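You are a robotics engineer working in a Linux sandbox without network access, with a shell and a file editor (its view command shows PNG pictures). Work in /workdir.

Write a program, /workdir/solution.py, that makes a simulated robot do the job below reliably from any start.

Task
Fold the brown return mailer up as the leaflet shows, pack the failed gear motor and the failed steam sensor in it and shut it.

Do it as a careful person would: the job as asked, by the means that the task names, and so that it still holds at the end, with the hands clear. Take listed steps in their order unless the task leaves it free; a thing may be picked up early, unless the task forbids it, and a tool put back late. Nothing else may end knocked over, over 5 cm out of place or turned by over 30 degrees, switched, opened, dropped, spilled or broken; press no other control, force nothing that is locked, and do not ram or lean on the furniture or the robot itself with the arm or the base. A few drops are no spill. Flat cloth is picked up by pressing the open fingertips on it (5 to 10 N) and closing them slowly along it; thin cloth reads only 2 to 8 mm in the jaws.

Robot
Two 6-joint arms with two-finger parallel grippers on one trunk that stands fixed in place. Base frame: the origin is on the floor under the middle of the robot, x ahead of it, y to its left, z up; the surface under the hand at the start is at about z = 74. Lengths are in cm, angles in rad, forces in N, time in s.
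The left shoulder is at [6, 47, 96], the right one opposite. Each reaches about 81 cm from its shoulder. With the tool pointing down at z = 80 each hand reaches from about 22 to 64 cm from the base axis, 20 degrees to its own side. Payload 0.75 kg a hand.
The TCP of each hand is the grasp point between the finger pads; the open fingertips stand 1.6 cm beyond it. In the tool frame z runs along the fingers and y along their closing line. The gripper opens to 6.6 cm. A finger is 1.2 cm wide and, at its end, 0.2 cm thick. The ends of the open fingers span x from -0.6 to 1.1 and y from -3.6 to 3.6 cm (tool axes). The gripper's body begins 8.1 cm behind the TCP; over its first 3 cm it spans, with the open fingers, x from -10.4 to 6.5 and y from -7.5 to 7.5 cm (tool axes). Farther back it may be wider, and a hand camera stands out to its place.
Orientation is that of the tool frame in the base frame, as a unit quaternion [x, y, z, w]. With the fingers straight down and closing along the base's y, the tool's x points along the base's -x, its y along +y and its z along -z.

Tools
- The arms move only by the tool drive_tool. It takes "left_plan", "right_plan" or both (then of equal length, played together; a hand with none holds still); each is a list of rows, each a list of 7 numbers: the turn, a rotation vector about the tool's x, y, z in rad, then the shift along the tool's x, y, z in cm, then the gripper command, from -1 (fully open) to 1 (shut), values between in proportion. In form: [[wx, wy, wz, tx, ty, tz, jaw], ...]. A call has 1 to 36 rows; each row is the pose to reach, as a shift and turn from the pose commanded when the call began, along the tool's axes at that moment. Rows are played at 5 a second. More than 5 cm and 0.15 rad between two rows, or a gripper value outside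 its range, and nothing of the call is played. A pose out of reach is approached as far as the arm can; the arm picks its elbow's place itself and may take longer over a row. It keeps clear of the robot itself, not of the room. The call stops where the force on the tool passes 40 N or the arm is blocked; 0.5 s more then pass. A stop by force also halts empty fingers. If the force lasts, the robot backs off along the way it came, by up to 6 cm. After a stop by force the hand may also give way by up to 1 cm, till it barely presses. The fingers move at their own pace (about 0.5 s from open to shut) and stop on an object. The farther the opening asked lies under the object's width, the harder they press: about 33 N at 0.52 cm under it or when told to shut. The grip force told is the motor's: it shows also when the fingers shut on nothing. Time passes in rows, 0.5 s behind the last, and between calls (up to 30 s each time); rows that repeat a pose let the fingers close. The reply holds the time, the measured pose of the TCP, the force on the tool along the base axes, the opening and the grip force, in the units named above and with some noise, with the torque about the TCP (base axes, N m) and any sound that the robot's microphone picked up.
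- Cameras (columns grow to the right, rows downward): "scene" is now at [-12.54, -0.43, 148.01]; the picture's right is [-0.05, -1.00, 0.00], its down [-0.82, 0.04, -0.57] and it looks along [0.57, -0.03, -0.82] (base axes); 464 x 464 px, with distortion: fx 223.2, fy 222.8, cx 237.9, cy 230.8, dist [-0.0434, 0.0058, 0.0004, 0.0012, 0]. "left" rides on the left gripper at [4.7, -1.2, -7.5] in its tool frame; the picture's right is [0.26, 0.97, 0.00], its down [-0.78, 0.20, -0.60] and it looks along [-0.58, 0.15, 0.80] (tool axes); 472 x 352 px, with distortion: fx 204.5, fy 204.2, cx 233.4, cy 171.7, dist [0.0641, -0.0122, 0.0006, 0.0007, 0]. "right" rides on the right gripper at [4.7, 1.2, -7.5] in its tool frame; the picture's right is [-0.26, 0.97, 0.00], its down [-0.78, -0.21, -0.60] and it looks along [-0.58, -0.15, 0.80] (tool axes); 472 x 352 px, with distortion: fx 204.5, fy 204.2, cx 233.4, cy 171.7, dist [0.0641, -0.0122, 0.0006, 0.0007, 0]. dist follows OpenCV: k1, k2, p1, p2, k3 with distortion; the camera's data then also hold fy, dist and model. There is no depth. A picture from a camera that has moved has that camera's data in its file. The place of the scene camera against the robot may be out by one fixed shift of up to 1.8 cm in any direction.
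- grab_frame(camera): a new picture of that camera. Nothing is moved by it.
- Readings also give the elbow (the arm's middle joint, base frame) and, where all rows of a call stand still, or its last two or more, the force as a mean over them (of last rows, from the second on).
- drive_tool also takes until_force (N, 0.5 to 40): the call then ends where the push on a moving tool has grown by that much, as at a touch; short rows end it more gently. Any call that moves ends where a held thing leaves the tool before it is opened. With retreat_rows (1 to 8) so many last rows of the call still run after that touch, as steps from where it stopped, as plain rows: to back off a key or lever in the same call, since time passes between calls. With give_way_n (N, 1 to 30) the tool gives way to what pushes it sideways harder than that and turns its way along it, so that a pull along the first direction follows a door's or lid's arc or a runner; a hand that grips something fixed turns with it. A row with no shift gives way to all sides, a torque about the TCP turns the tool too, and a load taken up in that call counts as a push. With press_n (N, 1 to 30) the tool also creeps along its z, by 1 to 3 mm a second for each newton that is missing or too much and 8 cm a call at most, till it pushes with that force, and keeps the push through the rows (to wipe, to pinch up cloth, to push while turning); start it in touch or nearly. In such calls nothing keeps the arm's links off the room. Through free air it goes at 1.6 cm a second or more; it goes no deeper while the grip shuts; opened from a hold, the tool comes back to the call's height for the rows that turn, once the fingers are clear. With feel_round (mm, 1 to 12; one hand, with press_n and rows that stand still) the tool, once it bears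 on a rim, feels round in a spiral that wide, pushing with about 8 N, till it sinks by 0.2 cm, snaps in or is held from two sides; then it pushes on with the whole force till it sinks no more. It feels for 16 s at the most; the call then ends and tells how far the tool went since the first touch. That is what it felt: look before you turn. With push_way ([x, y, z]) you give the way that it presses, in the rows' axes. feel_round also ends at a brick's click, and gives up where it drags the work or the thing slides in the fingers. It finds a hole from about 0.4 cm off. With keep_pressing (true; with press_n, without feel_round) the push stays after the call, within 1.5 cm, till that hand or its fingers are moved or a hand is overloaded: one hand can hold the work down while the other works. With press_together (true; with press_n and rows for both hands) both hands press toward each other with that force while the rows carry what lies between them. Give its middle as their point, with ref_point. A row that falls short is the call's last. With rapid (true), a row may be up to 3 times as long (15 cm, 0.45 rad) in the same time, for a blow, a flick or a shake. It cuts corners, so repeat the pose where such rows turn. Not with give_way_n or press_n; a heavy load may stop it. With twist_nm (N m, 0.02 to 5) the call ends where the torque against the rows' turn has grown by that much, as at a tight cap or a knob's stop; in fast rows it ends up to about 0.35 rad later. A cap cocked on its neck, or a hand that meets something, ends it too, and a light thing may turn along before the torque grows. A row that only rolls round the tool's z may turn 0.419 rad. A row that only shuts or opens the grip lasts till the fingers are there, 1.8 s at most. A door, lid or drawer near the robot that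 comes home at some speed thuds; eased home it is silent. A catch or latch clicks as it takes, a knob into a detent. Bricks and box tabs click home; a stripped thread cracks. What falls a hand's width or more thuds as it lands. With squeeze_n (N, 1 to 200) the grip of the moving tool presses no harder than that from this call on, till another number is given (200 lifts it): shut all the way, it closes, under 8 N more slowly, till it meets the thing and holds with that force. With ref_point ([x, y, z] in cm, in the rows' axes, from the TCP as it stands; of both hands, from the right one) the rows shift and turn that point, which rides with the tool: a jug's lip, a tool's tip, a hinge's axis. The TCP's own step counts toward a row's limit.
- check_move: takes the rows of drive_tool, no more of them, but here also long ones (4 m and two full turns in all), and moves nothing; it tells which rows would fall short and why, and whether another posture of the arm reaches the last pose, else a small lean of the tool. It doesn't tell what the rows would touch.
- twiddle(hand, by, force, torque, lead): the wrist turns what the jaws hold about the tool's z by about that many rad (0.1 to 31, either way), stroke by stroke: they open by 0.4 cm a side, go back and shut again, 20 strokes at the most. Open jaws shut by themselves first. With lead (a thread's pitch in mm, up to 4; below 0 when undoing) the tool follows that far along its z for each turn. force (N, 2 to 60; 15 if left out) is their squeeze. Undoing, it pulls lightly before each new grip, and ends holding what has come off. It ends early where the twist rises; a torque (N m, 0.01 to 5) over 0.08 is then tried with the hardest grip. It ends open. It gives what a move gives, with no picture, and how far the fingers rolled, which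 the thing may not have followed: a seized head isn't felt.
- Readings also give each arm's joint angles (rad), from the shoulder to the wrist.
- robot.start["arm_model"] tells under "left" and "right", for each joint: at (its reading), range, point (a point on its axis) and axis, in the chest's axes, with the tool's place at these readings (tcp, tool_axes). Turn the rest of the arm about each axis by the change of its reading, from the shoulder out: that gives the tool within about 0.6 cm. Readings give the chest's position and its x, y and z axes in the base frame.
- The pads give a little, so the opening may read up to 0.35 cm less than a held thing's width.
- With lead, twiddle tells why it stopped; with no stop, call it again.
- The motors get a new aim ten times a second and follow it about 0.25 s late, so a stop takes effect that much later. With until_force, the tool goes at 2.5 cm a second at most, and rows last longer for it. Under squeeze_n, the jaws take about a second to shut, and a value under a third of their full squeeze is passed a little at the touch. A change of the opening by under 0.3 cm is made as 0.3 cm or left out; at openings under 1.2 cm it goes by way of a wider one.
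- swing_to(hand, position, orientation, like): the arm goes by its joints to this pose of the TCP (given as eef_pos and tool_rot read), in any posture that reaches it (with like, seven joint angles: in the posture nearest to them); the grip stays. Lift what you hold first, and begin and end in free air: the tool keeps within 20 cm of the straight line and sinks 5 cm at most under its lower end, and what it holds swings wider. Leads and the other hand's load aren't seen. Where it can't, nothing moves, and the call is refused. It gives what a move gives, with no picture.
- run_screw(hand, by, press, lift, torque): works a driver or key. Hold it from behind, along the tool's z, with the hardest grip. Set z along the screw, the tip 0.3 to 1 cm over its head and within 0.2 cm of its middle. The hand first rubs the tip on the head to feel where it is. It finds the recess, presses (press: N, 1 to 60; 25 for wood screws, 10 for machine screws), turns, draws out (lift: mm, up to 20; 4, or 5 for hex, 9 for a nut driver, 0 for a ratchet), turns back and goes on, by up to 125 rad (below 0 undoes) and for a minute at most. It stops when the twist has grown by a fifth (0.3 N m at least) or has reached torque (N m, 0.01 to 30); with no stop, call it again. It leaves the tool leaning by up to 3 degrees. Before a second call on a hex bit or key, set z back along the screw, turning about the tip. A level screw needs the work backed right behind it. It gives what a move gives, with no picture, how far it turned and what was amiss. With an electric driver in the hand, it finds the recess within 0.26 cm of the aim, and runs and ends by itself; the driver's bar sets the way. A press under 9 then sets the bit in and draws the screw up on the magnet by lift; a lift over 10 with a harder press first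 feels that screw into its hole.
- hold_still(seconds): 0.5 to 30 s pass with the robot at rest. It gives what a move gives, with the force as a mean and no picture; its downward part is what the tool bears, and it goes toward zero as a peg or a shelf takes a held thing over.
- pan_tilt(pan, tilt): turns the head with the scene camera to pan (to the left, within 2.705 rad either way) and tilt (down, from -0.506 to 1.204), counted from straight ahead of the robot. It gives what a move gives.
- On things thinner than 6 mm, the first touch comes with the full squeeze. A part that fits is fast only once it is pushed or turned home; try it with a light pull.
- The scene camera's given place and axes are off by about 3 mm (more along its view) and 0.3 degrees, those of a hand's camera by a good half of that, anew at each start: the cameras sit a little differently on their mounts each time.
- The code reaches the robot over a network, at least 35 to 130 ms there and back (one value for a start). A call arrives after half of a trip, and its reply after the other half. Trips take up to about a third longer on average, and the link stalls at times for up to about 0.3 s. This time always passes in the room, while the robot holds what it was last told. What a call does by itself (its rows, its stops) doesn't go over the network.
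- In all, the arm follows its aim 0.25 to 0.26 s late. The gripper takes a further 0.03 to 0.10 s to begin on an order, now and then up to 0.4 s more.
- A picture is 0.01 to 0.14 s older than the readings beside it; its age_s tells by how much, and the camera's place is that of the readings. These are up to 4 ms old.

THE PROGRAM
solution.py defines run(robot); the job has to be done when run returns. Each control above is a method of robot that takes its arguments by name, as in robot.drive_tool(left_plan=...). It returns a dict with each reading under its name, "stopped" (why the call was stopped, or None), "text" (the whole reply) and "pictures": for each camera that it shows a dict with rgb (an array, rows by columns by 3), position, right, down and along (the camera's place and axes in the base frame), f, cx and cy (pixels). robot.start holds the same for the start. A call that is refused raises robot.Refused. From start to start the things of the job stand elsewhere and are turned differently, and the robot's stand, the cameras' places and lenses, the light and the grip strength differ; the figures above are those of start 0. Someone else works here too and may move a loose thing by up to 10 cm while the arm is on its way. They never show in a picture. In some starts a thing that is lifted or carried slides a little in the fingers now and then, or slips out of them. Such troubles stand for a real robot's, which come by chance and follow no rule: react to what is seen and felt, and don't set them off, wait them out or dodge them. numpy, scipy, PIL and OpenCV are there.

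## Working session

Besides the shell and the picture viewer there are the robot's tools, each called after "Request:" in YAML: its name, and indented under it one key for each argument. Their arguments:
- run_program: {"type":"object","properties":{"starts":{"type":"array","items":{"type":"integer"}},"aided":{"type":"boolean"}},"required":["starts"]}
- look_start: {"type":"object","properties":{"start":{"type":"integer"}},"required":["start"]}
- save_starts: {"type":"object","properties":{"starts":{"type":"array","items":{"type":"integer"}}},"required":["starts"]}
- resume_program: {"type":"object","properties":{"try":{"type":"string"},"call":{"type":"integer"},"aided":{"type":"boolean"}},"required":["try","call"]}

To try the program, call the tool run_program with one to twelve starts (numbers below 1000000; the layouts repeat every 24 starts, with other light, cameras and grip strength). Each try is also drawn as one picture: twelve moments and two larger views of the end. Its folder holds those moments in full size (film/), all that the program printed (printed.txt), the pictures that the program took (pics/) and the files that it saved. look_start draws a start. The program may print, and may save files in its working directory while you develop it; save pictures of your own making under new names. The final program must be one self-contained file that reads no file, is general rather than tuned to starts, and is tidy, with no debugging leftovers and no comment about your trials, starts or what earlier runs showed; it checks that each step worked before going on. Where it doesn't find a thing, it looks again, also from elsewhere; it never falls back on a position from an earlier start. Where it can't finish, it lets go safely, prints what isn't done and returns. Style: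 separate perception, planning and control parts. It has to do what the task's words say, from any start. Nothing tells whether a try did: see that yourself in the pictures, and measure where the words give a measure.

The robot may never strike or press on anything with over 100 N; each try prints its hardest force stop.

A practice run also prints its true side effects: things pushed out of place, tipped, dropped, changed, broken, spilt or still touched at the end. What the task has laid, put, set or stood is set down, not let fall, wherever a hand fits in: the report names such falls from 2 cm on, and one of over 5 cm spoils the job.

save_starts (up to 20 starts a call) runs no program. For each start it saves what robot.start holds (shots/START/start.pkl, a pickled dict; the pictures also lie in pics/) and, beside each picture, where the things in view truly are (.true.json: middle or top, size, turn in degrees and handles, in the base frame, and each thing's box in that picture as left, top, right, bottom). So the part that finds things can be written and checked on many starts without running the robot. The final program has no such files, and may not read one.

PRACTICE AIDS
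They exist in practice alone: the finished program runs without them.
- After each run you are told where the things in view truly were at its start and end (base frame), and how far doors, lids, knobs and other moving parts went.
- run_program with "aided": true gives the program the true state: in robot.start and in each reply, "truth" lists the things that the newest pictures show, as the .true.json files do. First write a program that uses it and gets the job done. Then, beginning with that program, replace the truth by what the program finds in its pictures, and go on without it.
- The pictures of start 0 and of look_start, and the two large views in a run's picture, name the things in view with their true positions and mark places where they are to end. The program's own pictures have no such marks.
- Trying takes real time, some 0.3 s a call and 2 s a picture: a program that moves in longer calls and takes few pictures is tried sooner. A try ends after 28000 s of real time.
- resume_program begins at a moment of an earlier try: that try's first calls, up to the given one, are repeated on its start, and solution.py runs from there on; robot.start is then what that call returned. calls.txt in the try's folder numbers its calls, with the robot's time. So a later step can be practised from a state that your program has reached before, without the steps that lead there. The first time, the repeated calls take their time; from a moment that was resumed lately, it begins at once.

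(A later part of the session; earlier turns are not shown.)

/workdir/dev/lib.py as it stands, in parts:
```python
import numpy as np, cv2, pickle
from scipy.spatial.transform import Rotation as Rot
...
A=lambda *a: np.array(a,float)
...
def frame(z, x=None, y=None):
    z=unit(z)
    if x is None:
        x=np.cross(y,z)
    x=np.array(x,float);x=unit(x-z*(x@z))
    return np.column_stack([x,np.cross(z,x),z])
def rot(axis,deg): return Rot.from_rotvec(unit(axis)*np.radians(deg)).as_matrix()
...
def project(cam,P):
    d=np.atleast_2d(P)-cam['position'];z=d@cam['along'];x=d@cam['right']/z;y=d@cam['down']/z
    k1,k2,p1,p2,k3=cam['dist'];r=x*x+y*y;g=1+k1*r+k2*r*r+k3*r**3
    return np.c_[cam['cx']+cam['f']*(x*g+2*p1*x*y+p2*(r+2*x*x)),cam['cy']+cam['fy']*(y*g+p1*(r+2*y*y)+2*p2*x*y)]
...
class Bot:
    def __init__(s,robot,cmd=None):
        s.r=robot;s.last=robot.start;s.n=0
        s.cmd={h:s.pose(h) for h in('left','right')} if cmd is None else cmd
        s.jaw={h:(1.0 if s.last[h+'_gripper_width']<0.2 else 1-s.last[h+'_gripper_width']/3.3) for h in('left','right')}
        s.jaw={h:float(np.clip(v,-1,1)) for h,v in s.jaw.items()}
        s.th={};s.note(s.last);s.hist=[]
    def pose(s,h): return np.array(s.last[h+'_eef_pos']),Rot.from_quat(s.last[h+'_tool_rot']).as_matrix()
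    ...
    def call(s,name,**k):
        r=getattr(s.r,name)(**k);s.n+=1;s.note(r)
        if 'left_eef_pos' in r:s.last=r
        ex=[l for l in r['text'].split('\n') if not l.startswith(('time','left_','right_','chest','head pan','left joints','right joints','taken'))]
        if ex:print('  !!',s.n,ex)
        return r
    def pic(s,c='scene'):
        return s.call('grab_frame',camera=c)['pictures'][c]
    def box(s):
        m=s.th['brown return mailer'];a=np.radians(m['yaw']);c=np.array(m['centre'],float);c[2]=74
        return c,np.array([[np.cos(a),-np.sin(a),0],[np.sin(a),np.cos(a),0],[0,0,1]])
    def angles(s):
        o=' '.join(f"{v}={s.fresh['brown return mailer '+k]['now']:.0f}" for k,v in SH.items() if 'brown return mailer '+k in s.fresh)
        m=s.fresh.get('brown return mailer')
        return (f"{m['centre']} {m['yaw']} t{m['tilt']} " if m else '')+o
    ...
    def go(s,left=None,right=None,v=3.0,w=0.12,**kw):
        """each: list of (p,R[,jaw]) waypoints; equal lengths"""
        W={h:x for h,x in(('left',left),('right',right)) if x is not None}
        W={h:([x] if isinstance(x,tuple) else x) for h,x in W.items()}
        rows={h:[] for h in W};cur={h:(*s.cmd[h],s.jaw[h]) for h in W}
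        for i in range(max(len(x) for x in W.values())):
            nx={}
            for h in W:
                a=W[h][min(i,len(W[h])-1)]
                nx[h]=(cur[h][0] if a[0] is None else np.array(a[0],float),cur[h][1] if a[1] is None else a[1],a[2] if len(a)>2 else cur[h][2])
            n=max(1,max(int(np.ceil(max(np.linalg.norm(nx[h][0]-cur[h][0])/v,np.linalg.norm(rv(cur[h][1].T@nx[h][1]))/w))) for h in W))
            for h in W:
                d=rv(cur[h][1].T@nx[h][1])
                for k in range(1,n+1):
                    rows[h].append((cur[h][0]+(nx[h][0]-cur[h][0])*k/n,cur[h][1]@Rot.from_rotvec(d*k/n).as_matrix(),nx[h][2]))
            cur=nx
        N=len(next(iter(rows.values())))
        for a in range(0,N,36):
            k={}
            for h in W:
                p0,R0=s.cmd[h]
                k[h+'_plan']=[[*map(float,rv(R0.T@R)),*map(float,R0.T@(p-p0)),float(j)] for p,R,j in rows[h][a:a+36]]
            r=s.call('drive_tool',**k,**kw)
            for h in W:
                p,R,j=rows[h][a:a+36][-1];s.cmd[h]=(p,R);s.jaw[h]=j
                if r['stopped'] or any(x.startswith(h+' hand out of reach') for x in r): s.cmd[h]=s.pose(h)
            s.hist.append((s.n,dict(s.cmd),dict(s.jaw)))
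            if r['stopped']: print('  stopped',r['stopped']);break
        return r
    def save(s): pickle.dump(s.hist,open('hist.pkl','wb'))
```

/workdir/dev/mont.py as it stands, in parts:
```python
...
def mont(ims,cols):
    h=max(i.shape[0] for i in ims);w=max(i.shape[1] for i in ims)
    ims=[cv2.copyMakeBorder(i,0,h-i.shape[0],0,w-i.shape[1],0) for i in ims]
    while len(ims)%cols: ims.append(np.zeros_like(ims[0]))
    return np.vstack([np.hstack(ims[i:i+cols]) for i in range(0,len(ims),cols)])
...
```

View /workdir/tmp/a.png

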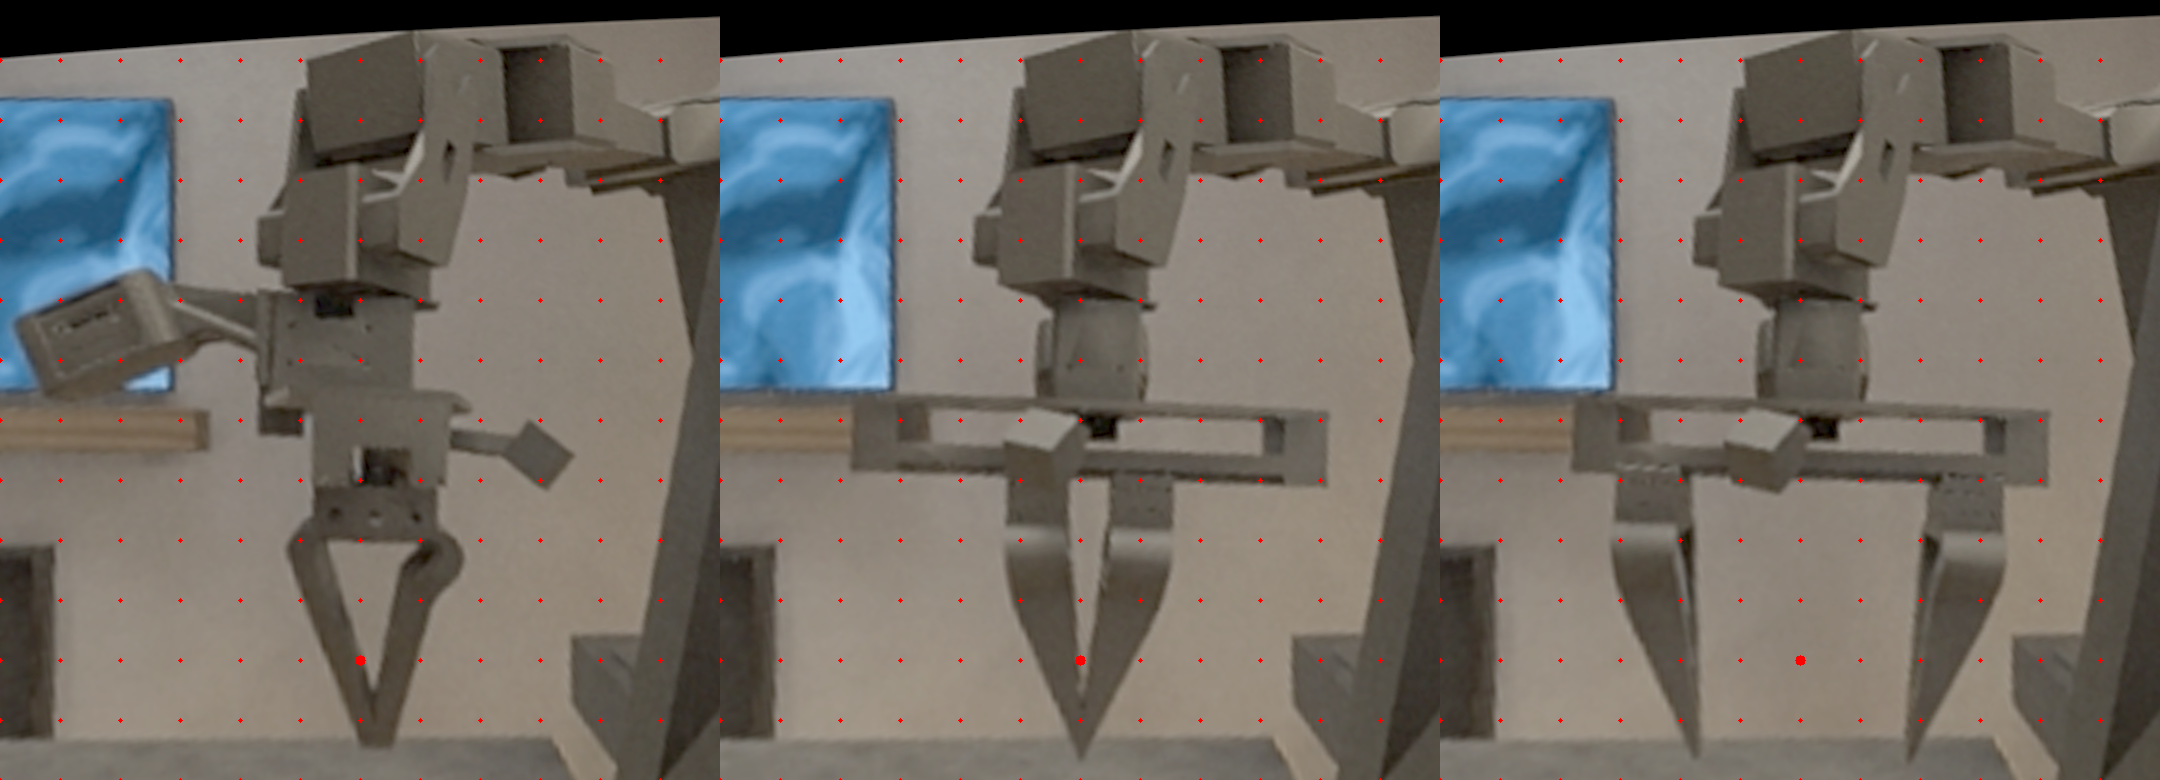

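```bash
cd /workdir; cat >> dev/lib.py <<'E'
def ori(az,el,roll=0):
    a,e=np.radians([az,el]);z=A(np.cos(e)*np.cos(a),np.cos(e)*np.sin(a),-np.sin(e));x=-A(np.sin(e)*np.cos(a),np.sin(e)*np.sin(a),np.cos(e))
    return frame(z,x)@rot([0,0,1],roll)
class Fr:
    def __init__(s,c,R): s.c=c;s.R=R
    def __call__(s,p,O,jaw=1,f=0):
        """tip (finger f: -1,0,1 along tool y; 'lo' the lower one) at p in this frame"""
        R=s.R@O
        if f=='lo': f=-np.sign(R[2,1])
        w=(1-jaw)*3.3
        return (s.c+s.R@np.array(p,float)-R@A(0,f*w/2,1.6),R,jaw)
    def tip(s,b,h,f=0):
        p,R=b.pose(h)
        if f=='lo': f=-np.sign(R[2,1])
        return s.R.T@(p+R@A(0,f*b.last[h+'_gripper_width']/2,1.6)-s.c)
E
cat > solution.py <<'E'
import sys; sys.path.insert(0,'/workdir/dev')
from lib import *
def run(robot):
    b=Bot(robot);F=Fr(*b.box())
    OL=ori(10,55);OR=ori(180,38,-90)
    def sh(t): print(t,'L',F.tip(b,'left'),b.last['left_force'],'R',F.tip(b,'right','lo'),b.last['right_force'],b.angles())
    b.go(left=F([-3,0,12],OL),right=F([24,2,15],OR,-1,'lo'))
    b.go(left=F([-3,0,2],OL),right=F([24,2,2],OR,-1,'lo'));sh('')
    for z in (1,0.5,0,-0.5,-1):
        b.go(left=F([-3,0,z],OL),right=F([24,2,max(z,-0.5)],OR,-1,'lo'));sh(f'z{z}')
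    b.pic('right');b.pic('left')
    for x in (22,21,20.5,20,19.5,19,18.5,18):
        b.go(right=F([x,2,-0.5],OR,-1,'lo'));sh(f'x{x}')
    b.pic('right');b.pic()
    for z in (0,0.5,1,1.5,2,3):
        b.go(right=F([18,2,z],OR,-1,'lo'));sh(f'z{z}')
    b.pic('right');b.pic()
E
```

```text
(no output)
```

Request:
run_program:
  starts: [23]
  aided: true

```text
start 23: the program ran to its end; ended at 27 s after 27 calls; force stops 9, the hardest at 50 N; side effects: none; picture: runs/006_start23/film.png
truly, at the start (base frame, cm): brown return mailer middle [35.1, -1.9, 74.1], turned -82.0 degrees; failed gear motor middle [39.5, 29.3, 74.9], turned -104.0 degrees; brown return mailer inside top [35.5, -1.9, 74.3], turned -82.0 degrees; failed steam sensor middle [30.6, -28.9, 74.9], turned -89.0 degrees; brown return mailer right inner wall middle [37.6, -19.4, 74.1], turned to -0.0 degrees (shut 90.0, open 0.0); brown return mailer right wall top middle [37.2, -16.2, 74.1], turned to -0.0 degrees (shut 90.0, open 0.0); brown return mailer right outer wall middle [36.7, -13.0, 74.1], turned to -0.0 degrees (shut 90.0, open 0.0); brown return mailer right front ear middle [29.0, -13.0, 74.1], turned to -0.0 degrees (shut 90.0, open 0.0); brown return mailer right back ear middle [44.1, -10.8, 74.1], turned to 0.0 degrees (shut 90.0, open 0.0); brown return mailer left inner wall middle [32.6, 15.5, 74.1], turned to -0.0 degrees (shut 90.0, open 0.0); brown return mailer left wall top middle [33.0, 12.4, 74.1], turned to -0.0 degrees (shut 90.0, open 0.0); brown return mailer left outer wall middle [33.5, 9.2, 74.1], turned to -0.0 degrees (shut 90.0, open 0.0); brown return mailer left front ear middle [26.1, 7.0, 74.1], turned to -0.0 degrees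 (shut 90.0, open 0.0); brown return mailer left back ear middle [41.2, 9.2, 74.1], turned to 0.0 degrees (shut 90.0, open 0.0); brown return mailer right lid wing middle [51.7, -8.9, 74.1], turned to 0.0 degrees (shut 90.0, open 0.0); brown return mailer front wall middle [27.4, -3.0, 74.1], turned to 0.0 degrees (shut 90.0, open 0.0)
truly, at the end (base frame, cm): brown return mailer middle [34.7, 0.4, 74.1], turned -82.0 degrees; failed gear motor middle [39.5, 29.3, 74.9], turned -104.0 degrees; brown return mailer inside top [35.1, 0.4, 74.3], turned -82.0 degrees; failed steam sensor middle [30.6, -28.9, 74.9], turned -89.0 degrees; brown return mailer right inner wall middle [37.2, -17.1, 74.2], turned to 0.1 degrees (shut 90.0, open 0.0); brown return mailer right wall top middle [36.8, -14.0, 74.2], turned to -0.0 degrees (shut 90.0, open 0.0); brown return mailer back wall middle [42.4, 1.5, 74.2], turned to 0.0 degrees (shut 90.0, open 0.0); brown return mailer front wall middle [27.0, -0.8, 74.2], turned to 0.1 degrees (shut 90.0, open 0.0); brown return mailer right outer wall middle [36.3, -10.8, 74.2], turned to 0.0 degrees (shut 90.0, open 0.0); brown return mailer left outer wall middle [33.1, 11.5, 74.2], turned to 0.0 degrees (shut 90.0, open 0.0); brown return mailer left back ear middle [40.8, 11.5, 74.2], turned to 0.0 degrees (shut 90.0, open 0.0); brown return mailer left front ear middle [25.7, 9.3, 74.2], turned to 0.1 degrees (shut 90.0, open 0.0); brown return mailer right back ear middle [43.7, -8.6, 74.2], turned to 0.1 degrees (shut 90.0, open 0.0); brown return mailer left wall top middle [32.6, 14.7, 74.2], turned to -0.0 degrees (shut 90.0, open 0.0); brown return mailer right front ear middle [28.6, -10.8, 74.2], turned to 0.5 degrees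 (shut 90.0, open 0.0); brown return mailer lid middle [50.0, 2.6, 74.2], turned to -0.0 degrees (shut 90.0, open 0.0)
truly, parts that move: brown return mailer right inner wall turns from 90 (shut) to 0 (open) degrees: -0 at the start, -0 to 0.1 on the way, 0.1 at the end; brown return mailer right wall top turns from 90 (shut) to 0 (open) degrees: -0 at the start, -0 to -0 on the way, -0 at the end; brown return mailer right outer wall turns from 90 (shut) to 0 (open) degrees: -0 at the start, -0 to -0 on the way, 0 at the end; brown return mailer right front ear turns from 90 (shut) to 0 (open) degrees: -0 at the start, -0 to 0.5 on the way, 0.5 at the end; brown return mailer right back ear turns from 90 (shut) to 0 (open) degrees: 0 at the start, 0 to 0.1 on the way, 0.1 at the end; brown return mailer left inner wall turns from 90 (shut) to 0 (open) degrees: -0 at the start, -0 to -0 on the way, -0 at the end; brown return mailer left wall top turns from 90 (shut) to 0 (open) degrees: -0 at the start, -0 to -0 on the way, -0 at the end; brown return mailer left outer wall turns from 90 (shut) to 0 (open) degrees: -0 at the start, -0 to -0 on the way, 0 at the end
 at 40 N (the readings are from after the stop); the commanded pose is now the measured one
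x18.5 L [-2.5   0.08  0.59] [-0.4, 2.5, 1.3] R [22.75  3.37  0.67] [-0.3, 0.0, 2.5] [35.1, -1.9, 74.1] -82.0 t0 F=0 B=0 L=-0 lfe=0 lbe=0 rbe=0 lo=0 lt=-0 li=-0 ro=0 rt=-0 ri=-0
  !! 17 ['stops so far: 8, the hardest at 50 N', 'stopped in row 2 (right hand): the force on the tool passed its limit at 40 N (the readings are from after the stop); the commanded pose is now the measured one']
  stopped stopped in row 2 (right hand): the force on the tool passed its limit at 40 N (the readings are from after the stop); the commanded pose is now the measured one
x18 L [-2.51  0.08  0.6 ] [-0.6, 1.1, 1.2] R [22.34  3.69  0.66] [-1.8, 0.3, 2.2] [35.1, -1.9, 74.1] -82.0 t0 F=0 B=0 L=-0 lfe=0 lbe=0 rbe=0 lo=0 lt=-0 li=-0 ro=0 rt=-0 ri=-0
  !! 20 ['stops so far: 9, the hardest at 50 N', 'stopped in row 2 (right hand): the force on the tool passed its limit at 40 N (the readings are from after the stop); the commanded pose is now the measured one']
  stopped stopped in row 2 (right hand): the force on the tool passed its limit at 40 N (the readings are from after the stop); the commanded pose is now the measured one
z0 L [-2.49  0.08  0.6 ] [-0.9, -0.7, 0.4] R [22.16  3.7   0.67] [-2.9, 0.6, 1.3] [35.1, -1.9, 74.1] -82.0 t0 F=0 B=0 L=-0 lfe=0 lbe=0 rbe=0 lo=0 lt=-0 li=-0 ro=0 rt=-0 ri=-0
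  !! 21 ['stops so far: 9, the hardest at 50 N']
z0.5 L [-2.51  0.13  0.6 ] [0.2, 0.4, 0.4] R [18.54  1.99  0.71] [-3.7, -2.4, 1.9] [34.8, 0.1, 74.2] -81.0 t0 F=0 B=0 L=-0 lfe=0 rfe=0 lbe=0 rbe=0 lo=0 lt=-0 ro=0 rt=-0 ri=0
  !! 22 ['stops so far: 9, the hardest at 50 N']
z1 L [-2.5   0.12  0.6 ] [-0.4, 1.4, -0.2] R [18.39  1.89  0.7 ] [-0.6, -0.7, -1.8] [34.7, 0.3, 74.1] -82.0 t0 F=0 B=0 L=-0 lfe=0 rfe=0 lbe=0 rbe=0 lo=0 lt=-0 ro=0 rt=-0 ri=0
  !! 23 ['stops so far: 9, the hardest at 50 N']
z1.5 L [-2.5   0.12  0.6 ] [0.6, -0.4, 0.0] R [18.37  1.73  0.75] [2.6, 1.2, -4.4] [34.7, 0.4, 74.2] -82.0 t0 F=0 B=0 L=-0 lfe=0 rfe=0 lbe=0 rbe=0 lo=0 lt=-0 ro=0 rt=-0 ri=0
  !! 24 ['stops so far: 9, the hardest at 50 N']
z2 L [-2.5   0.12  0.6 ] [-0.9, 1.5, 0.7] R [18.34  1.86  1.34] [2.2, 0.6, -6.0] [34.7, 0.4, 74.1] -82.0 t0 F=0 B=0 L=-0 lfe=0 rfe=0 lbe=0 rbe=0 lo=0 lt=-0 ro=0 rt=-0 ri=0
  !! 25 ['stops so far: 9, the hardest at 50 N']
z3 L [-2.5   0.12  0.6 ] [-0.3, -0.1, 0.9] R [18.31  2.02  2.33] [3.8, 1.6, -6.0] [34.7, 0.4, 74.1] -82.0 t0 F=0 B=0 L=-0 lfe=0 rfe=0 lbe=0 rbe=0 lo=0 lt=-0 ro=0 rt=-0 ri=0
```

```bash
cd /workdir; grep -v '!!\|stopped' runs/006_start23/printed.txt | cut -c1-100 | head -16;  grep '!!' runs/006_start23/printed.txt | head -3; cd dev; python3 mont.py 006 3 1.3 00[1-9] 01 02 03
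```

```text
 L [-2.77  0.02  2.67] [0.4, 0.9, 2.8] R [23.83  2.    2.54] [-2.1, -0.8, 3.1] [35.1, -1.9, 74.1] -8
z1 L [-2.86 -0.02  1.52] [-0.6, 1.5, 2.9] R [23.82  1.86  1.5 ] [-4.1, -0.8, 3.0] [35.1, -1.9, 74.1]
z0.5 L [-2.94 -0.08  0.9 ] [-1.6, 1.9, 3.0] R [23.83  1.85  1.  ] [-4.8, -1.4, 3.2] [35.1, -1.9, 74.
z0 L [-2.95 -0.06  0.59] [-4.1, 5.8, 9.1] R [23.83  1.88  0.66] [-7.7, -4.3, 9.5] [35.1, -1.9, 74.1]
z-0.5 L [-2.78  0.01  0.57] [-5.7, 10.1, 14.8] R [23.84  1.95  0.65] [-11.8, -9.0, 22.4] [35.1, -1.9
z-1 L [-2.54  0.1   0.55] [-8.7, 13.4, 21.1] R [23.84  1.97  0.65] [-12.3, -8.9, 22.5] [35.1, -1.9, 
x22 L [-2.5   0.08  0.57] [-2.9, 3.9, 5.6] R [23.78  2.04  0.66] [-0.1, -0.7, 4.0] [35.1, -1.9, 74.1
x21 L [-2.5   0.07  0.59] [-1.3, 2.1, 2.9] R [23.66  2.17  0.68] [-2.6, 0.5, 1.5] [35.1, -1.9, 74.1]
x20.5 L [-2.49  0.09  0.59] [0.0, 0.5, 1.6] R [23.47  2.5   0.68] [-1.2, -0.6, 3.2] [35.1, -1.9, 74.
x20 L [-2.5   0.08  0.58] [-1.6, 0.5, 2.3] R [23.35  2.66  0.68] [-1.0, -0.3, 1.8] [35.1, -1.9, 74.1
x19.5 L [-2.5   0.08  0.59] [-2.3, 1.2, 1.7] R [23.22  2.87  0.67] [-0.1, -0.4, 3.0] [35.1, -1.9, 74
x19 L [-2.5   0.08  0.59] [0.5, 0.6, 2.3] R [23.04  3.07  0.67] [-1.4, 0.3, 2.4] [35.1, -1.9, 74.1] 
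x18.5 L [-2.5   0.08  0.59] [-0.4, 2.5, 1.3] R [22.75  3.37  0.67] [-0.3, 0.0, 2.5] [35.1, -1.9, 74.
x18 L [-2.51  0.08  0.6 ] [-0.6, 1.1, 1.2] R [22.34  3.69  0.66] [-1.8, 0.3, 2.2] [35.1, -1.9, 74.1]
z0 L [-2.49  0.08  0.6 ] [-0.9, -0.7, 0.4] R [22.16  3.7   0.67] [-2.9, 0.6, 1.3] [35.1, -1.9, 74.1]
z0.5 L [-2.51  0.13  0.6 ] [0.2, 0.4, 0.4] R [18.54  1.99  0.71] [-3.7, -2.4, 1.9] [34.8, 0.1, 74.2]
  !! 10 ['stops so far: 1, the hardest at 43 N', 'stopped in row 1 (right hand): the force on the tool passed its limit at 43 N (the readings are from after the stop); the commanded pose is now the measured one']
  !! 11 ['stops so far: 2, the hardest at 43 N', 'stopped in row 2 (right hand): the force on the tool passed its limit at 40 N (the readings are from after the stop); the commanded pose is now the measured one']
  !! 12 ['stops so far: 3, the hardest at 45 N', 'stopped in row 2 (right hand): the force on the tool passed its limit at 45 N (the readings are from after the stop); the commanded pose is now the measured one']
```

View /workdir/tmp/a.png

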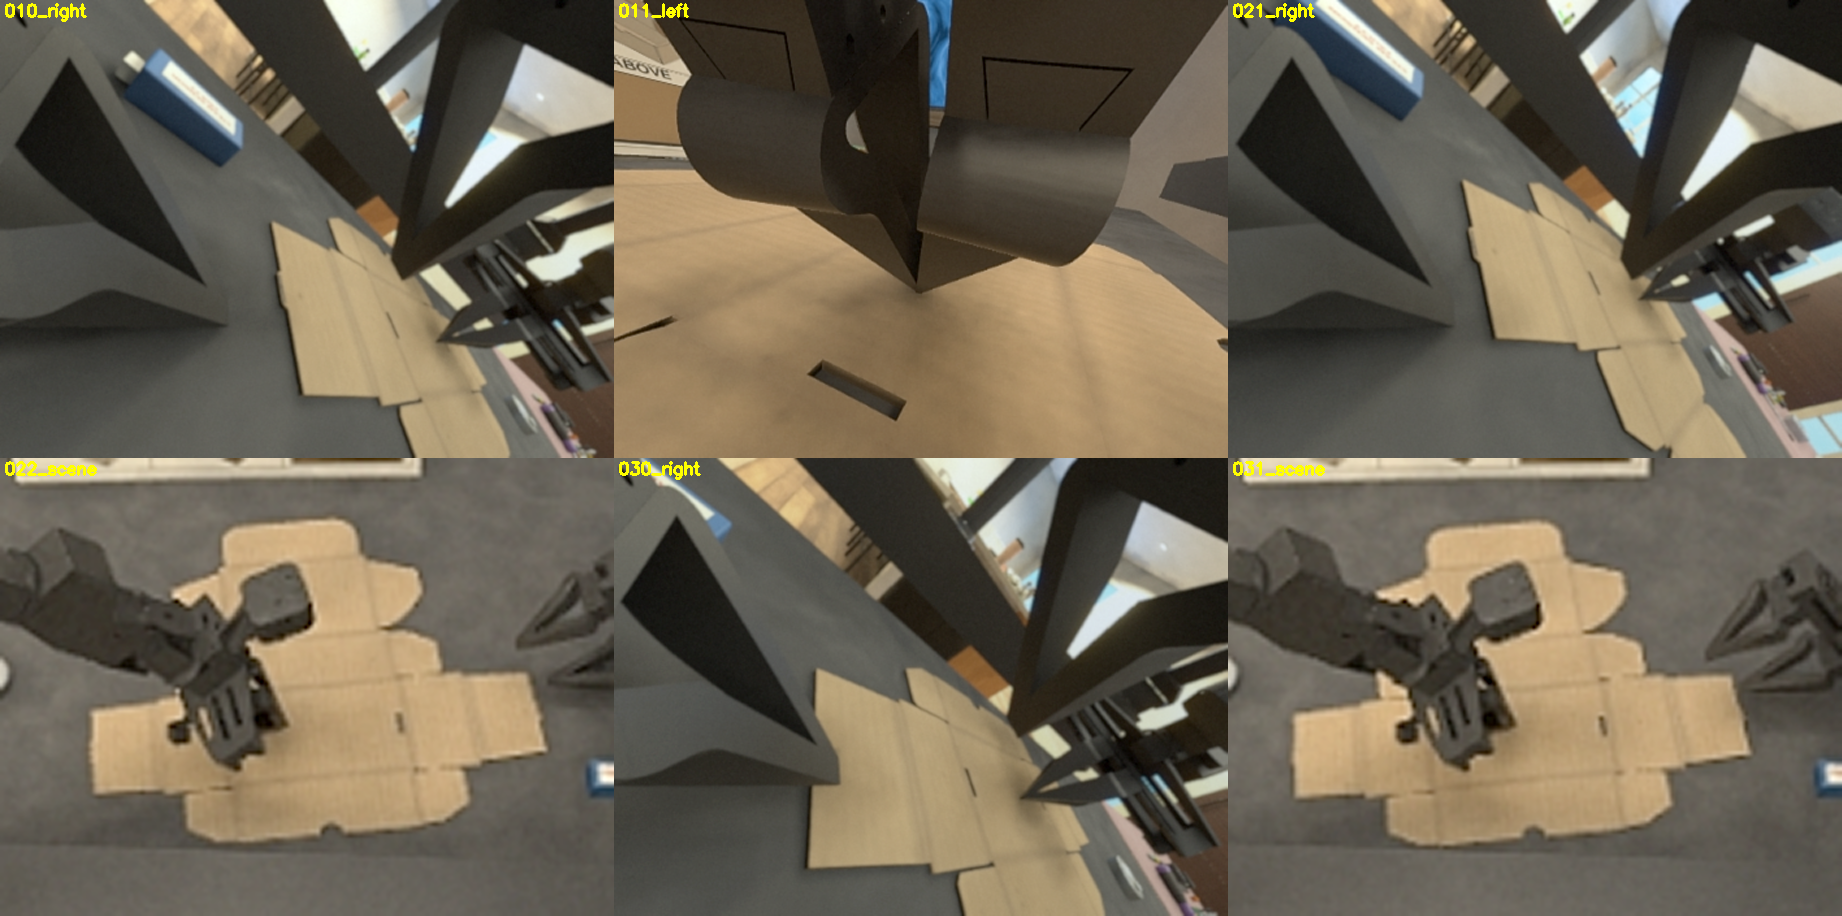

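```bash
cd /workdir; python3 - <<'E'
s=open('dev/lib.py').read()
s=s.replace("import numpy as np, cv2, pickle","import numpy as np, cv2, pickle, builtins\n_log=open('log.txt','a',buffering=1) if 'runs' in __import__('os').getcwd() else None\ndef print(*a,**k): builtins.print(*a,**k,file=_log)")
s=s.replace("'right joints','taken'))]","'right joints','taken','stops so far'))]")
s=s.replace("        if ex:print('  !!',s.n,ex)","        if ex:print('  !!',s.n,ex)\n        s.rec.append((name,k,{a:v for a,v in r.items() if a not in('pictures','text')}))")
s=s.replace("s.th={};","s.th={};s.rec=[];")
s=s.replace("            if r['stopped']: print('  stopped',r['stopped']);break","            if r['stopped']:\n                for h in s.cmd: s.cmd[h]=s.pose(h)\n                break")
s=s.replace("pickle.dump(s.hist,open('hist.pkl','wb'))","pickle.dump((s.hist,s.rec),open('hist.pkl','wb'))")
open('dev/lib.py','w').write(s)
E
cat > solution.py <<'E'
import sys,time; sys.path.insert(0,'/workdir/dev')
from lib import *
def run(robot):
    b=Bot(robot);F=Fr(*b.box());t0=time.time()
    OL=ori(10,55);OR=ori(180,38,-90)
    def sh(t): print(b.n,t,'R',F.tip(b,'right','lo'),b.last['right_force'],b.angles().split(' F=')[0],' '.join(x for x in b.angles().split() if x[:2] in('ro','rt','ri')))
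    b.go(left=F([-3,0,12],OL),right=F([22,2.5,15],OR,-1,'lo'))
    b.go(left=F([-3,0,2],OL),right=F([22,2.5,2],OR,-1,'lo'));sh('')
    b.go(left=F([-3,0,-0.5],OL),right=F([22,2.5,0.1],OR,-1,'lo'));sh('')
    b.pic('right')
    for x in (21.5,21,20.5,20,19.5,19):
        b.go(right=F([x,2.5,0.4],OR,-1,'lo'));sh(f'x{x}')
    b.pic('right')
    for x,z in ((19,1),(19,1.5),(19,2),(19,2.5),(18.5,3),(18,3.5),(17,4)):
        b.go(right=F([x,2.5,z],OR,-1,'lo'));sh(f'x{x} z{z}')
        if z in(2,4): b.pic('right')
    b.pic();print(time.time()-t0);b.save()
E
```

```text
(no output)
```

Request:
run_program:
  starts: [23]
  aided: true

```text
start 23: the program ran to its end; ended at 19 s after 21 calls; force stops 0; side effects: wr box is still touched; wr box right inner is still touched; picture: runs/007_start23/film.png
truly, at the start (base frame, cm): brown return mailer middle [35.1, -1.9, 74.1], turned -82.0 degrees; failed gear motor middle [39.5, 29.3, 74.9], turned -104.0 degrees; brown return mailer inside top [35.5, -1.9, 74.3], turned -82.0 degrees; failed steam sensor middle [30.6, -28.9, 74.9], turned -89.0 degrees; brown return mailer right inner wall middle [37.6, -19.4, 74.1], turned to -0.0 degrees (shut 90.0, open 0.0); brown return mailer right wall top middle [37.2, -16.2, 74.1], turned to -0.0 degrees (shut 90.0, open 0.0); brown return mailer right outer wall middle [36.7, -13.0, 74.1], turned to -0.0 degrees (shut 90.0, open 0.0); brown return mailer right front ear middle [29.0, -13.0, 74.1], turned to -0.0 degrees (shut 90.0, open 0.0); brown return mailer right back ear middle [44.1, -10.8, 74.1], turned to 0.0 degrees (shut 90.0, open 0.0); brown return mailer left inner wall middle [32.6, 15.5, 74.1], turned to -0.0 degrees (shut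 90.0, open 0.0); brown return mailer left wall top middle [33.0, 12.4, 74.1], turned to -0.0 degrees (shut 90.0, open 0.0); brown return mailer left outer wall middle [33.5, 9.2, 74.1], turned to -0.0 degrees (shut 90.0, open 0.0); brown return mailer left front ear middle [26.1, 7.0, 74.1], turned to -0.0 degrees (shut 90.0, open 0.0); brown return mailer left back ear middle [41.2, 9.2, 74.1], turned to 0.0 degrees (shut 90.0, open 0.0); brown return mailer right lid wing middle [51.7, -8.9, 74.1], turned to 0.0 degrees (shut 90.0, open 0.0); brown return mailer front wall middle [27.4, -3.0, 74.1], turned to 0.0 degrees (shut 90.0, open 0.0)
truly, at the end (base frame, cm): brown return mailer middle [35.2, -1.9, 74.1], turned -81.0 degrees; failed gear motor middle [39.5, 29.3, 74.9], turned -104.0 degrees; brown return mailer inside top [35.6, -1.8, 74.3], turned -81.0 degrees; failed steam sensor middle [30.6, -28.9, 74.9], turned -89.0 degrees; brown return mailer right inner wall middle [37.9, -19.0, 75.5], turned to 14.7 degrees (shut 90.0, open 0.0); brown return mailer left outer wall middle [33.5, 9.2, 74.2], turned to 0.1 degrees (shut 90.0, open 0.0); brown return mailer right wall top middle [37.5, -16.2, 74.2], turned to 11.8 degrees (shut 90.0, open 0.0); brown return mailer back wall middle [43.0, -0.7, 74.1], turned to 0.0 degrees (shut 90.0, open 0.0); brown return mailer front wall middle [27.6, -3.1, 74.2], turned to 0.1 degrees (shut 90.0, open 0.0); brown return mailer left back ear middle [41.2, 9.3, 74.2], turned to 0.0 degrees (shut 90.0, open 0.0); brown return mailer right outer wall middle [37.0, -13.0, 74.1], turned to -0.1 degrees (shut 90.0, open 0.0); brown return mailer left front ear middle [26.1, 6.9, 74.2], turned to 0.0 degrees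 (shut 90.0, open 0.0); brown return mailer left wall top middle [33.0, 12.4, 74.2], turned to -0.0 degrees (shut 90.0, open 0.0); brown return mailer right back ear middle [44.4, -10.7, 74.2], turned to 0.0 degrees (shut 90.0, open 0.0); brown return mailer left inner wall middle [32.5, 15.5, 74.2], turned to -0.0 degrees (shut 90.0, open 0.0); brown return mailer right front ear middle [29.3, -13.1, 74.2], turned to -0.0 degrees (shut 90.0, open 0.0)
truly, parts that move: brown return mailer right inner wall turns from 90 (shut) to 0 (open) degrees: -0 at the start, -0 to 14.7 on the way, 14.7 at the end; brown return mailer right wall top turns from 90 (shut) to 0 (open) degrees: -0 at the start, -0 to 11.8 on the way, 11.8 at the end; brown return mailer right outer wall turns from 90 (shut) to 0 (open) degrees: -0 at the start, -0.1 to -0 on the way, -0.1 at the end; brown return mailer right front ear turns from 90 (shut) to 0 (open) degrees: -0 at the start, -0 to -0 on the way, -0 at the end; brown return mailer right back ear turns from 90 (shut) to 0 (open) degrees: 0 at the start, 0 to 0 on the way, 0 at the end; brown return mailer left inner wall turns from 90 (shut) to 0 (open) degrees: -0 at the start, -0 to -0 on the way, -0 at the end; brown return mailer left wall top turns from 90 (shut) to 0 (open) degrees: -0 at the start, -0 to -0 on the way, -0 at the end; brown return mailer left outer wall turns from 90 (shut) to 0 (open) degrees: -0 at the start, -0 to 0.1 on the way, 0.1 at the end
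```

```bash
cd /workdir; cat runs/007*/log.txt
```

```text
2  R [21.84  2.44  2.56] [-2.9, -1.1, 3.1] [35.1, -1.9, 74.1] -82.0 t0 ro=-0 rt=-0 ri=-0
3  R [21.81  2.34  0.65] [-5.6, -2.9, 6.0] [35.1, -1.9, 74.1] -82.0 t0 ro=0 rt=-0 ri=-0
5 x21.5 R [21.34  2.35  0.71] [-4.1, -1.8, 1.9] [35.1, -1.9, 74.1] -82.0 t0 ro=0 rt=-0 ri=-0
6 x21 R [20.83  2.37  0.74] [-4.5, -2.1, 2.3] [35.1, -1.9, 74.1] -82.0 t0 ro=0 rt=-0 ri=-0
7 x20.5 R [20.68  2.47  0.73] [-6.0, -4.8, 5.1] [35.1, -2.0, 74.1] -82.0 t0 ro=0 rt=-0 ri=-0
8 x20 R [20.67  2.7   0.74] [-5.1, -6.1, 3.5] [35.1, -2.0, 74.1] -82.0 t0 ro=0 rt=-0 ri=-0
9 x19.5 R [20.65  2.92  0.7 ] [-3.9, -7.1, 4.1] [35.1, -2.0, 74.1] -82.0 t0 ro=0 rt=-0 ri=-0
10 x19 R [20.66  3.33  0.67] [-5.0, -9.4, 3.7] [35.1, -2.0, 74.1] -82.0 t0 ro=0 rt=-0 ri=-0
12 x19 z1 R [20.65  3.26  0.66] [1.2, -7.0, 0.8] [35.1, -2.0, 74.1] -82.0 t0 ro=0 rt=-0 ri=0
13 x19 z1.5 R [20.64  3.15  0.73] [4.9, -6.1, -6.0] [35.1, -2.0, 74.1] -82.0 t0 ro=0 rt=-0 ri=0
14 x19 z2 R [20.59  3.15  1.17] [3.8, -5.7, -5.5] [35.1, -2.0, 74.1] -82.0 t0 ro=0 rt=2 ri=2
16 x19 z2.5 R [20.49  3.16  1.81] [4.7, -4.5, -4.4] [35.1, -2.0, 74.1] -82.0 t0 ro=0 rt=5 ri=5
17 x18.5 z3 R [20.36  3.23  2.32] [4.4, -7.3, -3.2] [35.2, -1.9, 74.1] -82.0 t0 ro=-0 rt=7 ri=8
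18 x18 z3.5 R [20.12  3.33  2.92] [3.9, -10.4, -2.4] [35.2, -1.9, 74.1] -81.0 t0 ro=-0 rt=10 ri=11
19 x17 z4 R [19.91  3.48  3.36] [0.5, -14.5, 0.9] [35.2, -1.9, 74.1] -81.0 t0 ro=-0 rt=12 ri=14
29.036062240600586
```

```bash
cd /workdir; cat > tmp/g.py <<'E'
import sys;sys.path.insert(0,'/workdir/dev')
from lib import *;import json
from mont import mont
ims=[]
for s,z in ((23,74),(6,74),(20,74),(6,83.3)):
    c=pickle.load(open(f'/workdir/shots/{s}/start.pkl','rb'))['pictures']['scene'];im=c['rgb'][:,:,::-1]
    S=7;u,v=np.meshgrid(np.arange(55,-55,-1/S),np.arange(90,10,-1/S))
    P=np.c_[v.ravel(),u.ravel(),np.full(u.size,z)]
    m=project(c,P).astype(np.float32).reshape(*u.shape,2)
    o=cv2.remap(im,m[...,0],m[...,1],cv2.INTER_CUBIC);o=(255*(o/255.)**0.7).astype(np.uint8)
    for x in range(10,91,10):
        cv2.putText(o,str(x),(0,(90-x)*S),0,0.5,(0,255,255))
        for y in range(-50,51,10): cv2.circle(o,((55-y)*S,(90-x)*S),2 if y else 4,(0,0,255),-1)
    ims.append(o)
cv2.imwrite('/workdir/tmp/a.png',mont(ims,2))
E
python3 tmp/g.py
```

```text
(no output)
```

View /workdir/tmp/a.png

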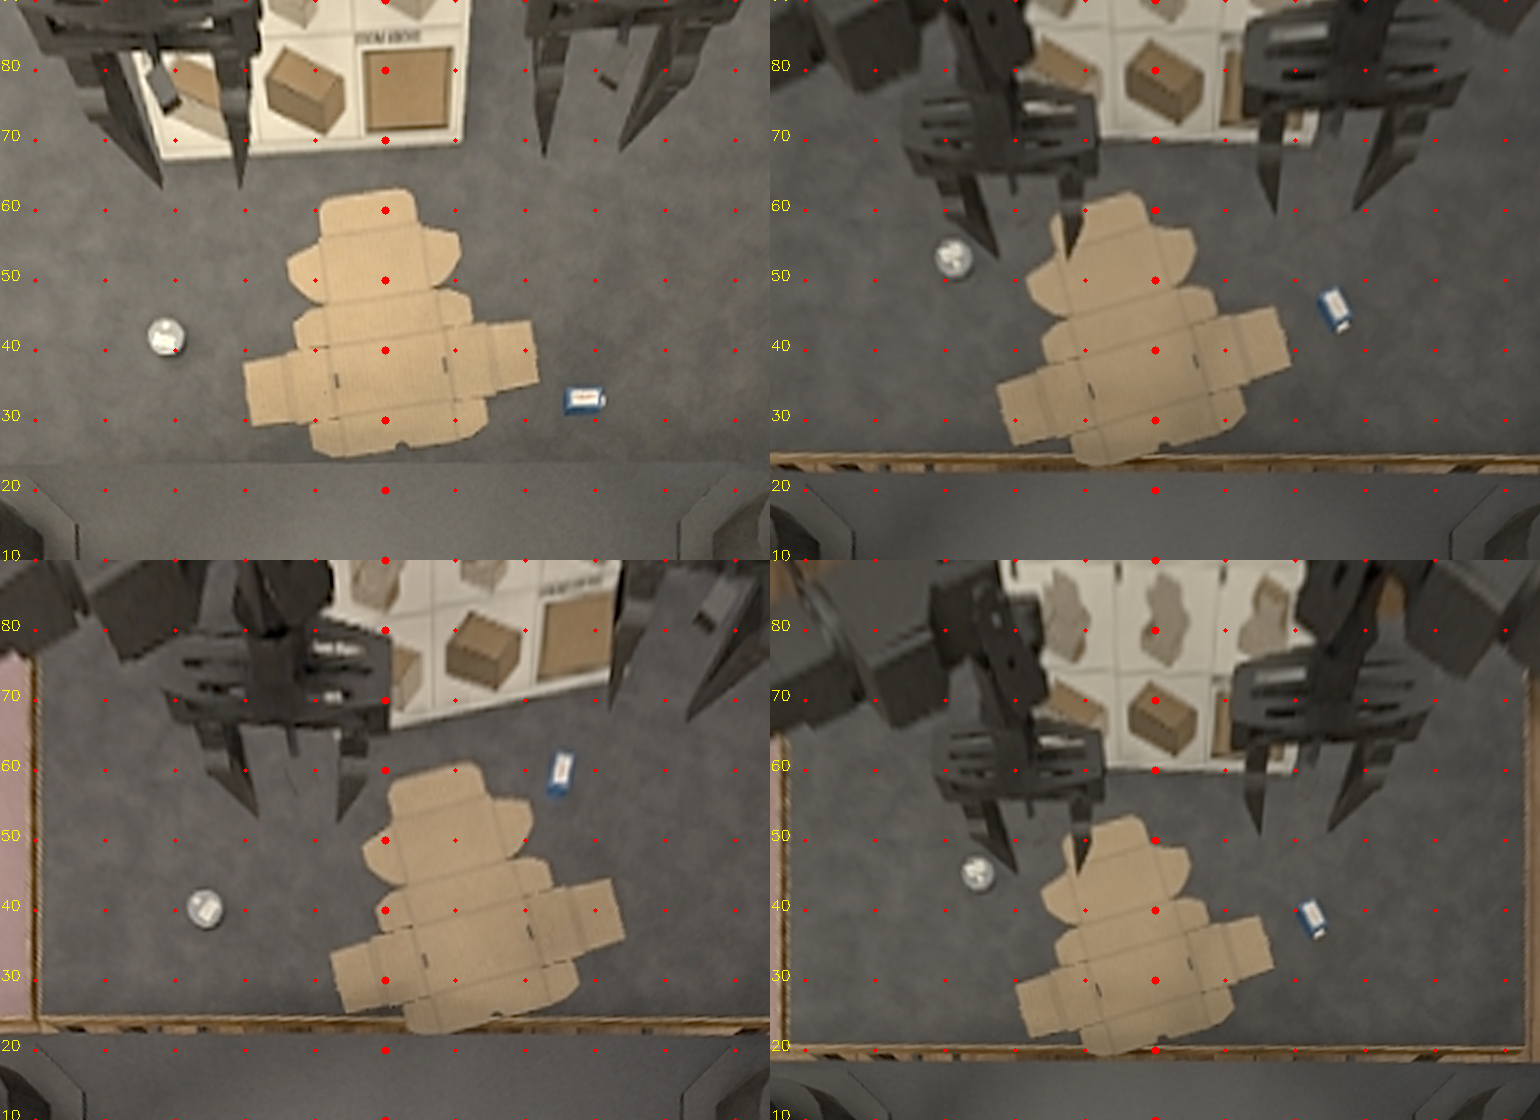

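```bash
cd /workdir; cat >> dev/lib.py <<'E'
def boxfr(x,y,yaw):
    return Fr(A(x,y,74),rot([0,0,1],yaw))
def pick(b,keys):
    a=b.angles();return a.split(' t')[0]+' '+' '.join(x for x in a.split() if x.split('=')[0] in keys.split())
E
cat > solution.py <<'E'
import sys,time; sys.path.insert(0,'/workdir/dev')
from lib import *
def run(robot):
    b=Bot(robot);F=Fr(*b.box());t0=time.time()
    OL=ori(10,55);OR=ori(170,55)
    def sh(t): print(b.n,t,'L',F.tip(b,'left'),np.round(b.last['left_force']),'R',F.tip(b,'right'),np.round(b.last['right_force']),pick(b,'F lfe rfe'))
    b.go(left=F([-10,0,12],OL),right=F([10,0,12],OR))
    b.go(left=F([-10,0,2],OL),right=F([10,0,2],OR));sh('');b.pic()
    b.go(left=F([-10,0,0],OL),right=F([10,0,0],OR));sh('')
    F=boxfr(39,0,-90)
    b.go(left=F([-10,0,0],OL),right=F([10,0,0],OR),v=1);sh('slid')
    b.go(left=F([-10,0,3],OL),right=F([10,0,3],OR));sh('')
    F=Fr(*b.box())
    b.go(left=[F([-3,2,3],OL),F([-3,2,-0.5],OL)],right=[F([4,-12,3],OR),F([4,-12,2],OR)]);sh('');b.pic()
    F=Fr(*b.box())
    def arc(a,r,x=4): return F([x,-4.9-r*np.cos(np.radians(a)),0.5+r*np.sin(np.radians(a))],OR)
    b.go(right=F([4,-12,0],OR));sh('down')
    b.go(right=F([4,-11,0.3],OR));sh('')
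    b.go(right=F([4,-9.7,0.3],OR));sh('press')
    for a in (10,20,30,45):
        b.go(right=arc(a,5));sh(a)
    b.go(right=arc(45,8));sh('release')
    b.call('hold_still',seconds=3);sh('3s')
    b.pic();sh('')
    for top in (70,90,110,130,150):
        b.go(right=[F([4,-13,5],OR),F([4,-13,1.5],OR),arc(10,4)]+[arc(a,4) for a in range(20,top+1,10)],v=1);sh(top)
        b.go(right=[arc(a,4) for a in range(top,9,-10)]+[F([4,-13,1.5],OR)],v=1);sh('back')
        b.call('hold_still',seconds=3);sh('3s')
    b.pic();b.call('hold_still',seconds=20);sh('20s');print(time.time()-t0);b.save()
E
```

```text
(no output)
```

Request:
run_program:
  starts: [23]
  aided: true

```text
start 23: the program ran to its end; ended at 89 s after 35 calls; force stops 0; side effects: wr box is still touched; picture: runs/008_start23/film.png
truly, at the start (base frame, cm): brown return mailer middle [35.1, -1.9, 74.1], turned -82.0 degrees; failed gear motor middle [39.5, 29.3, 74.9], turned -104.0 degrees; brown return mailer inside top [35.5, -1.9, 74.3], turned -82.0 degrees; failed steam sensor middle [30.6, -28.9, 74.9], turned -89.0 degrees; brown return mailer right inner wall middle [37.6, -19.4, 74.1], turned to -0.0 degrees (shut 90.0, open 0.0); brown return mailer right wall top middle [37.2, -16.2, 74.1], turned to -0.0 degrees (shut 90.0, open 0.0); brown return mailer right outer wall middle [36.7, -13.0, 74.1], turned to -0.0 degrees (shut 90.0, open 0.0); brown return mailer right front ear middle [29.0, -13.0, 74.1], turned to -0.0 degrees (shut 90.0, open 0.0); brown return mailer right back ear middle [44.1, -10.8, 74.1], turned to 0.0 degrees (shut 90.0, open 0.0); brown return mailer left inner wall middle [32.6, 15.5, 74.1], turned to -0.0 degrees (shut 90.0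, open 0.0); brown return mailer left wall top middle [33.0, 12.4, 74.1], turned to -0.0 degrees (shut 90.0, open 0.0); brown return mailer left outer wall middle [33.5, 9.2, 74.1], turned to -0.0 degrees (shut 90.0, open 0.0); brown return mailer left front ear middle [26.1, 7.0, 74.1], turned to -0.0 degrees (shut 90.0, open 0.0); brown return mailer left back ear middle [41.2, 9.2, 74.1], turned to 0.0 degrees (shut 90.0, open 0.0); brown return mailer right lid wing middle [51.7, -8.9, 74.1], turned to 0.0 degrees (shut 90.0, open 0.0); brown return mailer front wall middle [27.4, -3.0, 74.1], turned to 0.0 degrees (shut 90.0, open 0.0)
truly, at the end (base frame, cm): brown return mailer middle [36.0, -1.7, 74.1], turned -83.0 degrees; failed gear motor middle [39.5, 29.3, 74.9], turned -104.0 degrees; brown return mailer inside top [36.4, -1.7, 74.3], turned -83.0 degrees; failed steam sensor middle [30.6, -28.9, 74.9], turned -89.0 degrees; brown return mailer front wall middle [28.3, -2.6, 74.2], turned to 0.0 degrees (shut 90.0, open 0.0); brown return mailer back wall middle [43.7, -0.8, 74.2], turned to 0.0 degrees (shut 90.0, open 0.0); brown return mailer right front ear middle [29.5, -12.7, 74.2], turned to 0.1 degrees (shut 90.0, open 0.0); brown return mailer left outer wall middle [34.7, 9.4, 74.2], turned to 0.3 degrees (shut 90.0, open 0.0); brown return mailer left back ear middle [42.4, 9.2, 74.2], turned to 0.2 degrees (shut 90.0, open 0.0); brown return mailer left wall top middle [34.3, 12.6, 74.2], turned to 0.6 degrees (shut 90.0, open 0.0); brown return mailer left front ear middle [27.2, 7.4, 74.2], turned to 0.0 degrees (shut 90.0, open 0.0); brown return mailer right outer wall middle [37.3, -12.9, 74.2], turned to 0.0 degrees (shut 90.0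, open 0.0); brown return mailer lid middle [51.3, 0.0, 74.2], turned to -0.0 degrees (shut 90.0, open 0.0); brown return mailer left inner wall middle [33.9, 15.8, 74.2], turned to -0.0 degrees (shut 90.0, open 0.0); brown return mailer left lid wing middle [50.2, 9.3, 74.2], turned to 0.0 degrees (shut 90.0, open 0.0); brown return mailer right back ear middle [44.7, -10.9, 74.2], turned to 0.1 degrees (shut 90.0, open 0.0)
truly, parts that move: brown return mailer right inner wall turns from 90 (shut) to 0 (open) degrees: -0 at the start, -0 to -0 on the way, -0 at the end; brown return mailer right wall top turns from 90 (shut) to 0 (open) degrees: -0 at the start, -0 to 0.7 on the way, 0.7 at the end; brown return mailer right outer wall turns from 90 (shut) to 0 (open) degrees: -0 at the start, -0 to -0 on the way, 0 at the end; brown return mailer right front ear turns from 90 (shut) to 0 (open) degrees: -0 at the start, -0 to 0.1 on the way, 0.1 at the end; brown return mailer right back ear turns from 90 (shut) to 0 (open) degrees: 0 at the start, 0 to 0.1 on the way, 0.1 at the end; brown return mailer left inner wall turns from 90 (shut) to 0 (open) degrees: -0 at the start, -0 to -0 on the way, -0 at the end; brown return mailer left wall top turns from 90 (shut) to 0 (open) degrees: -0 at the start, -0 to 0.7 on the way, 0.6 at the end; brown return mailer left outer wall turns from 90 (shut) to 0 (open) degrees: -0 at the start, -0 to 0.3 on the way, 0.3 at the end
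```

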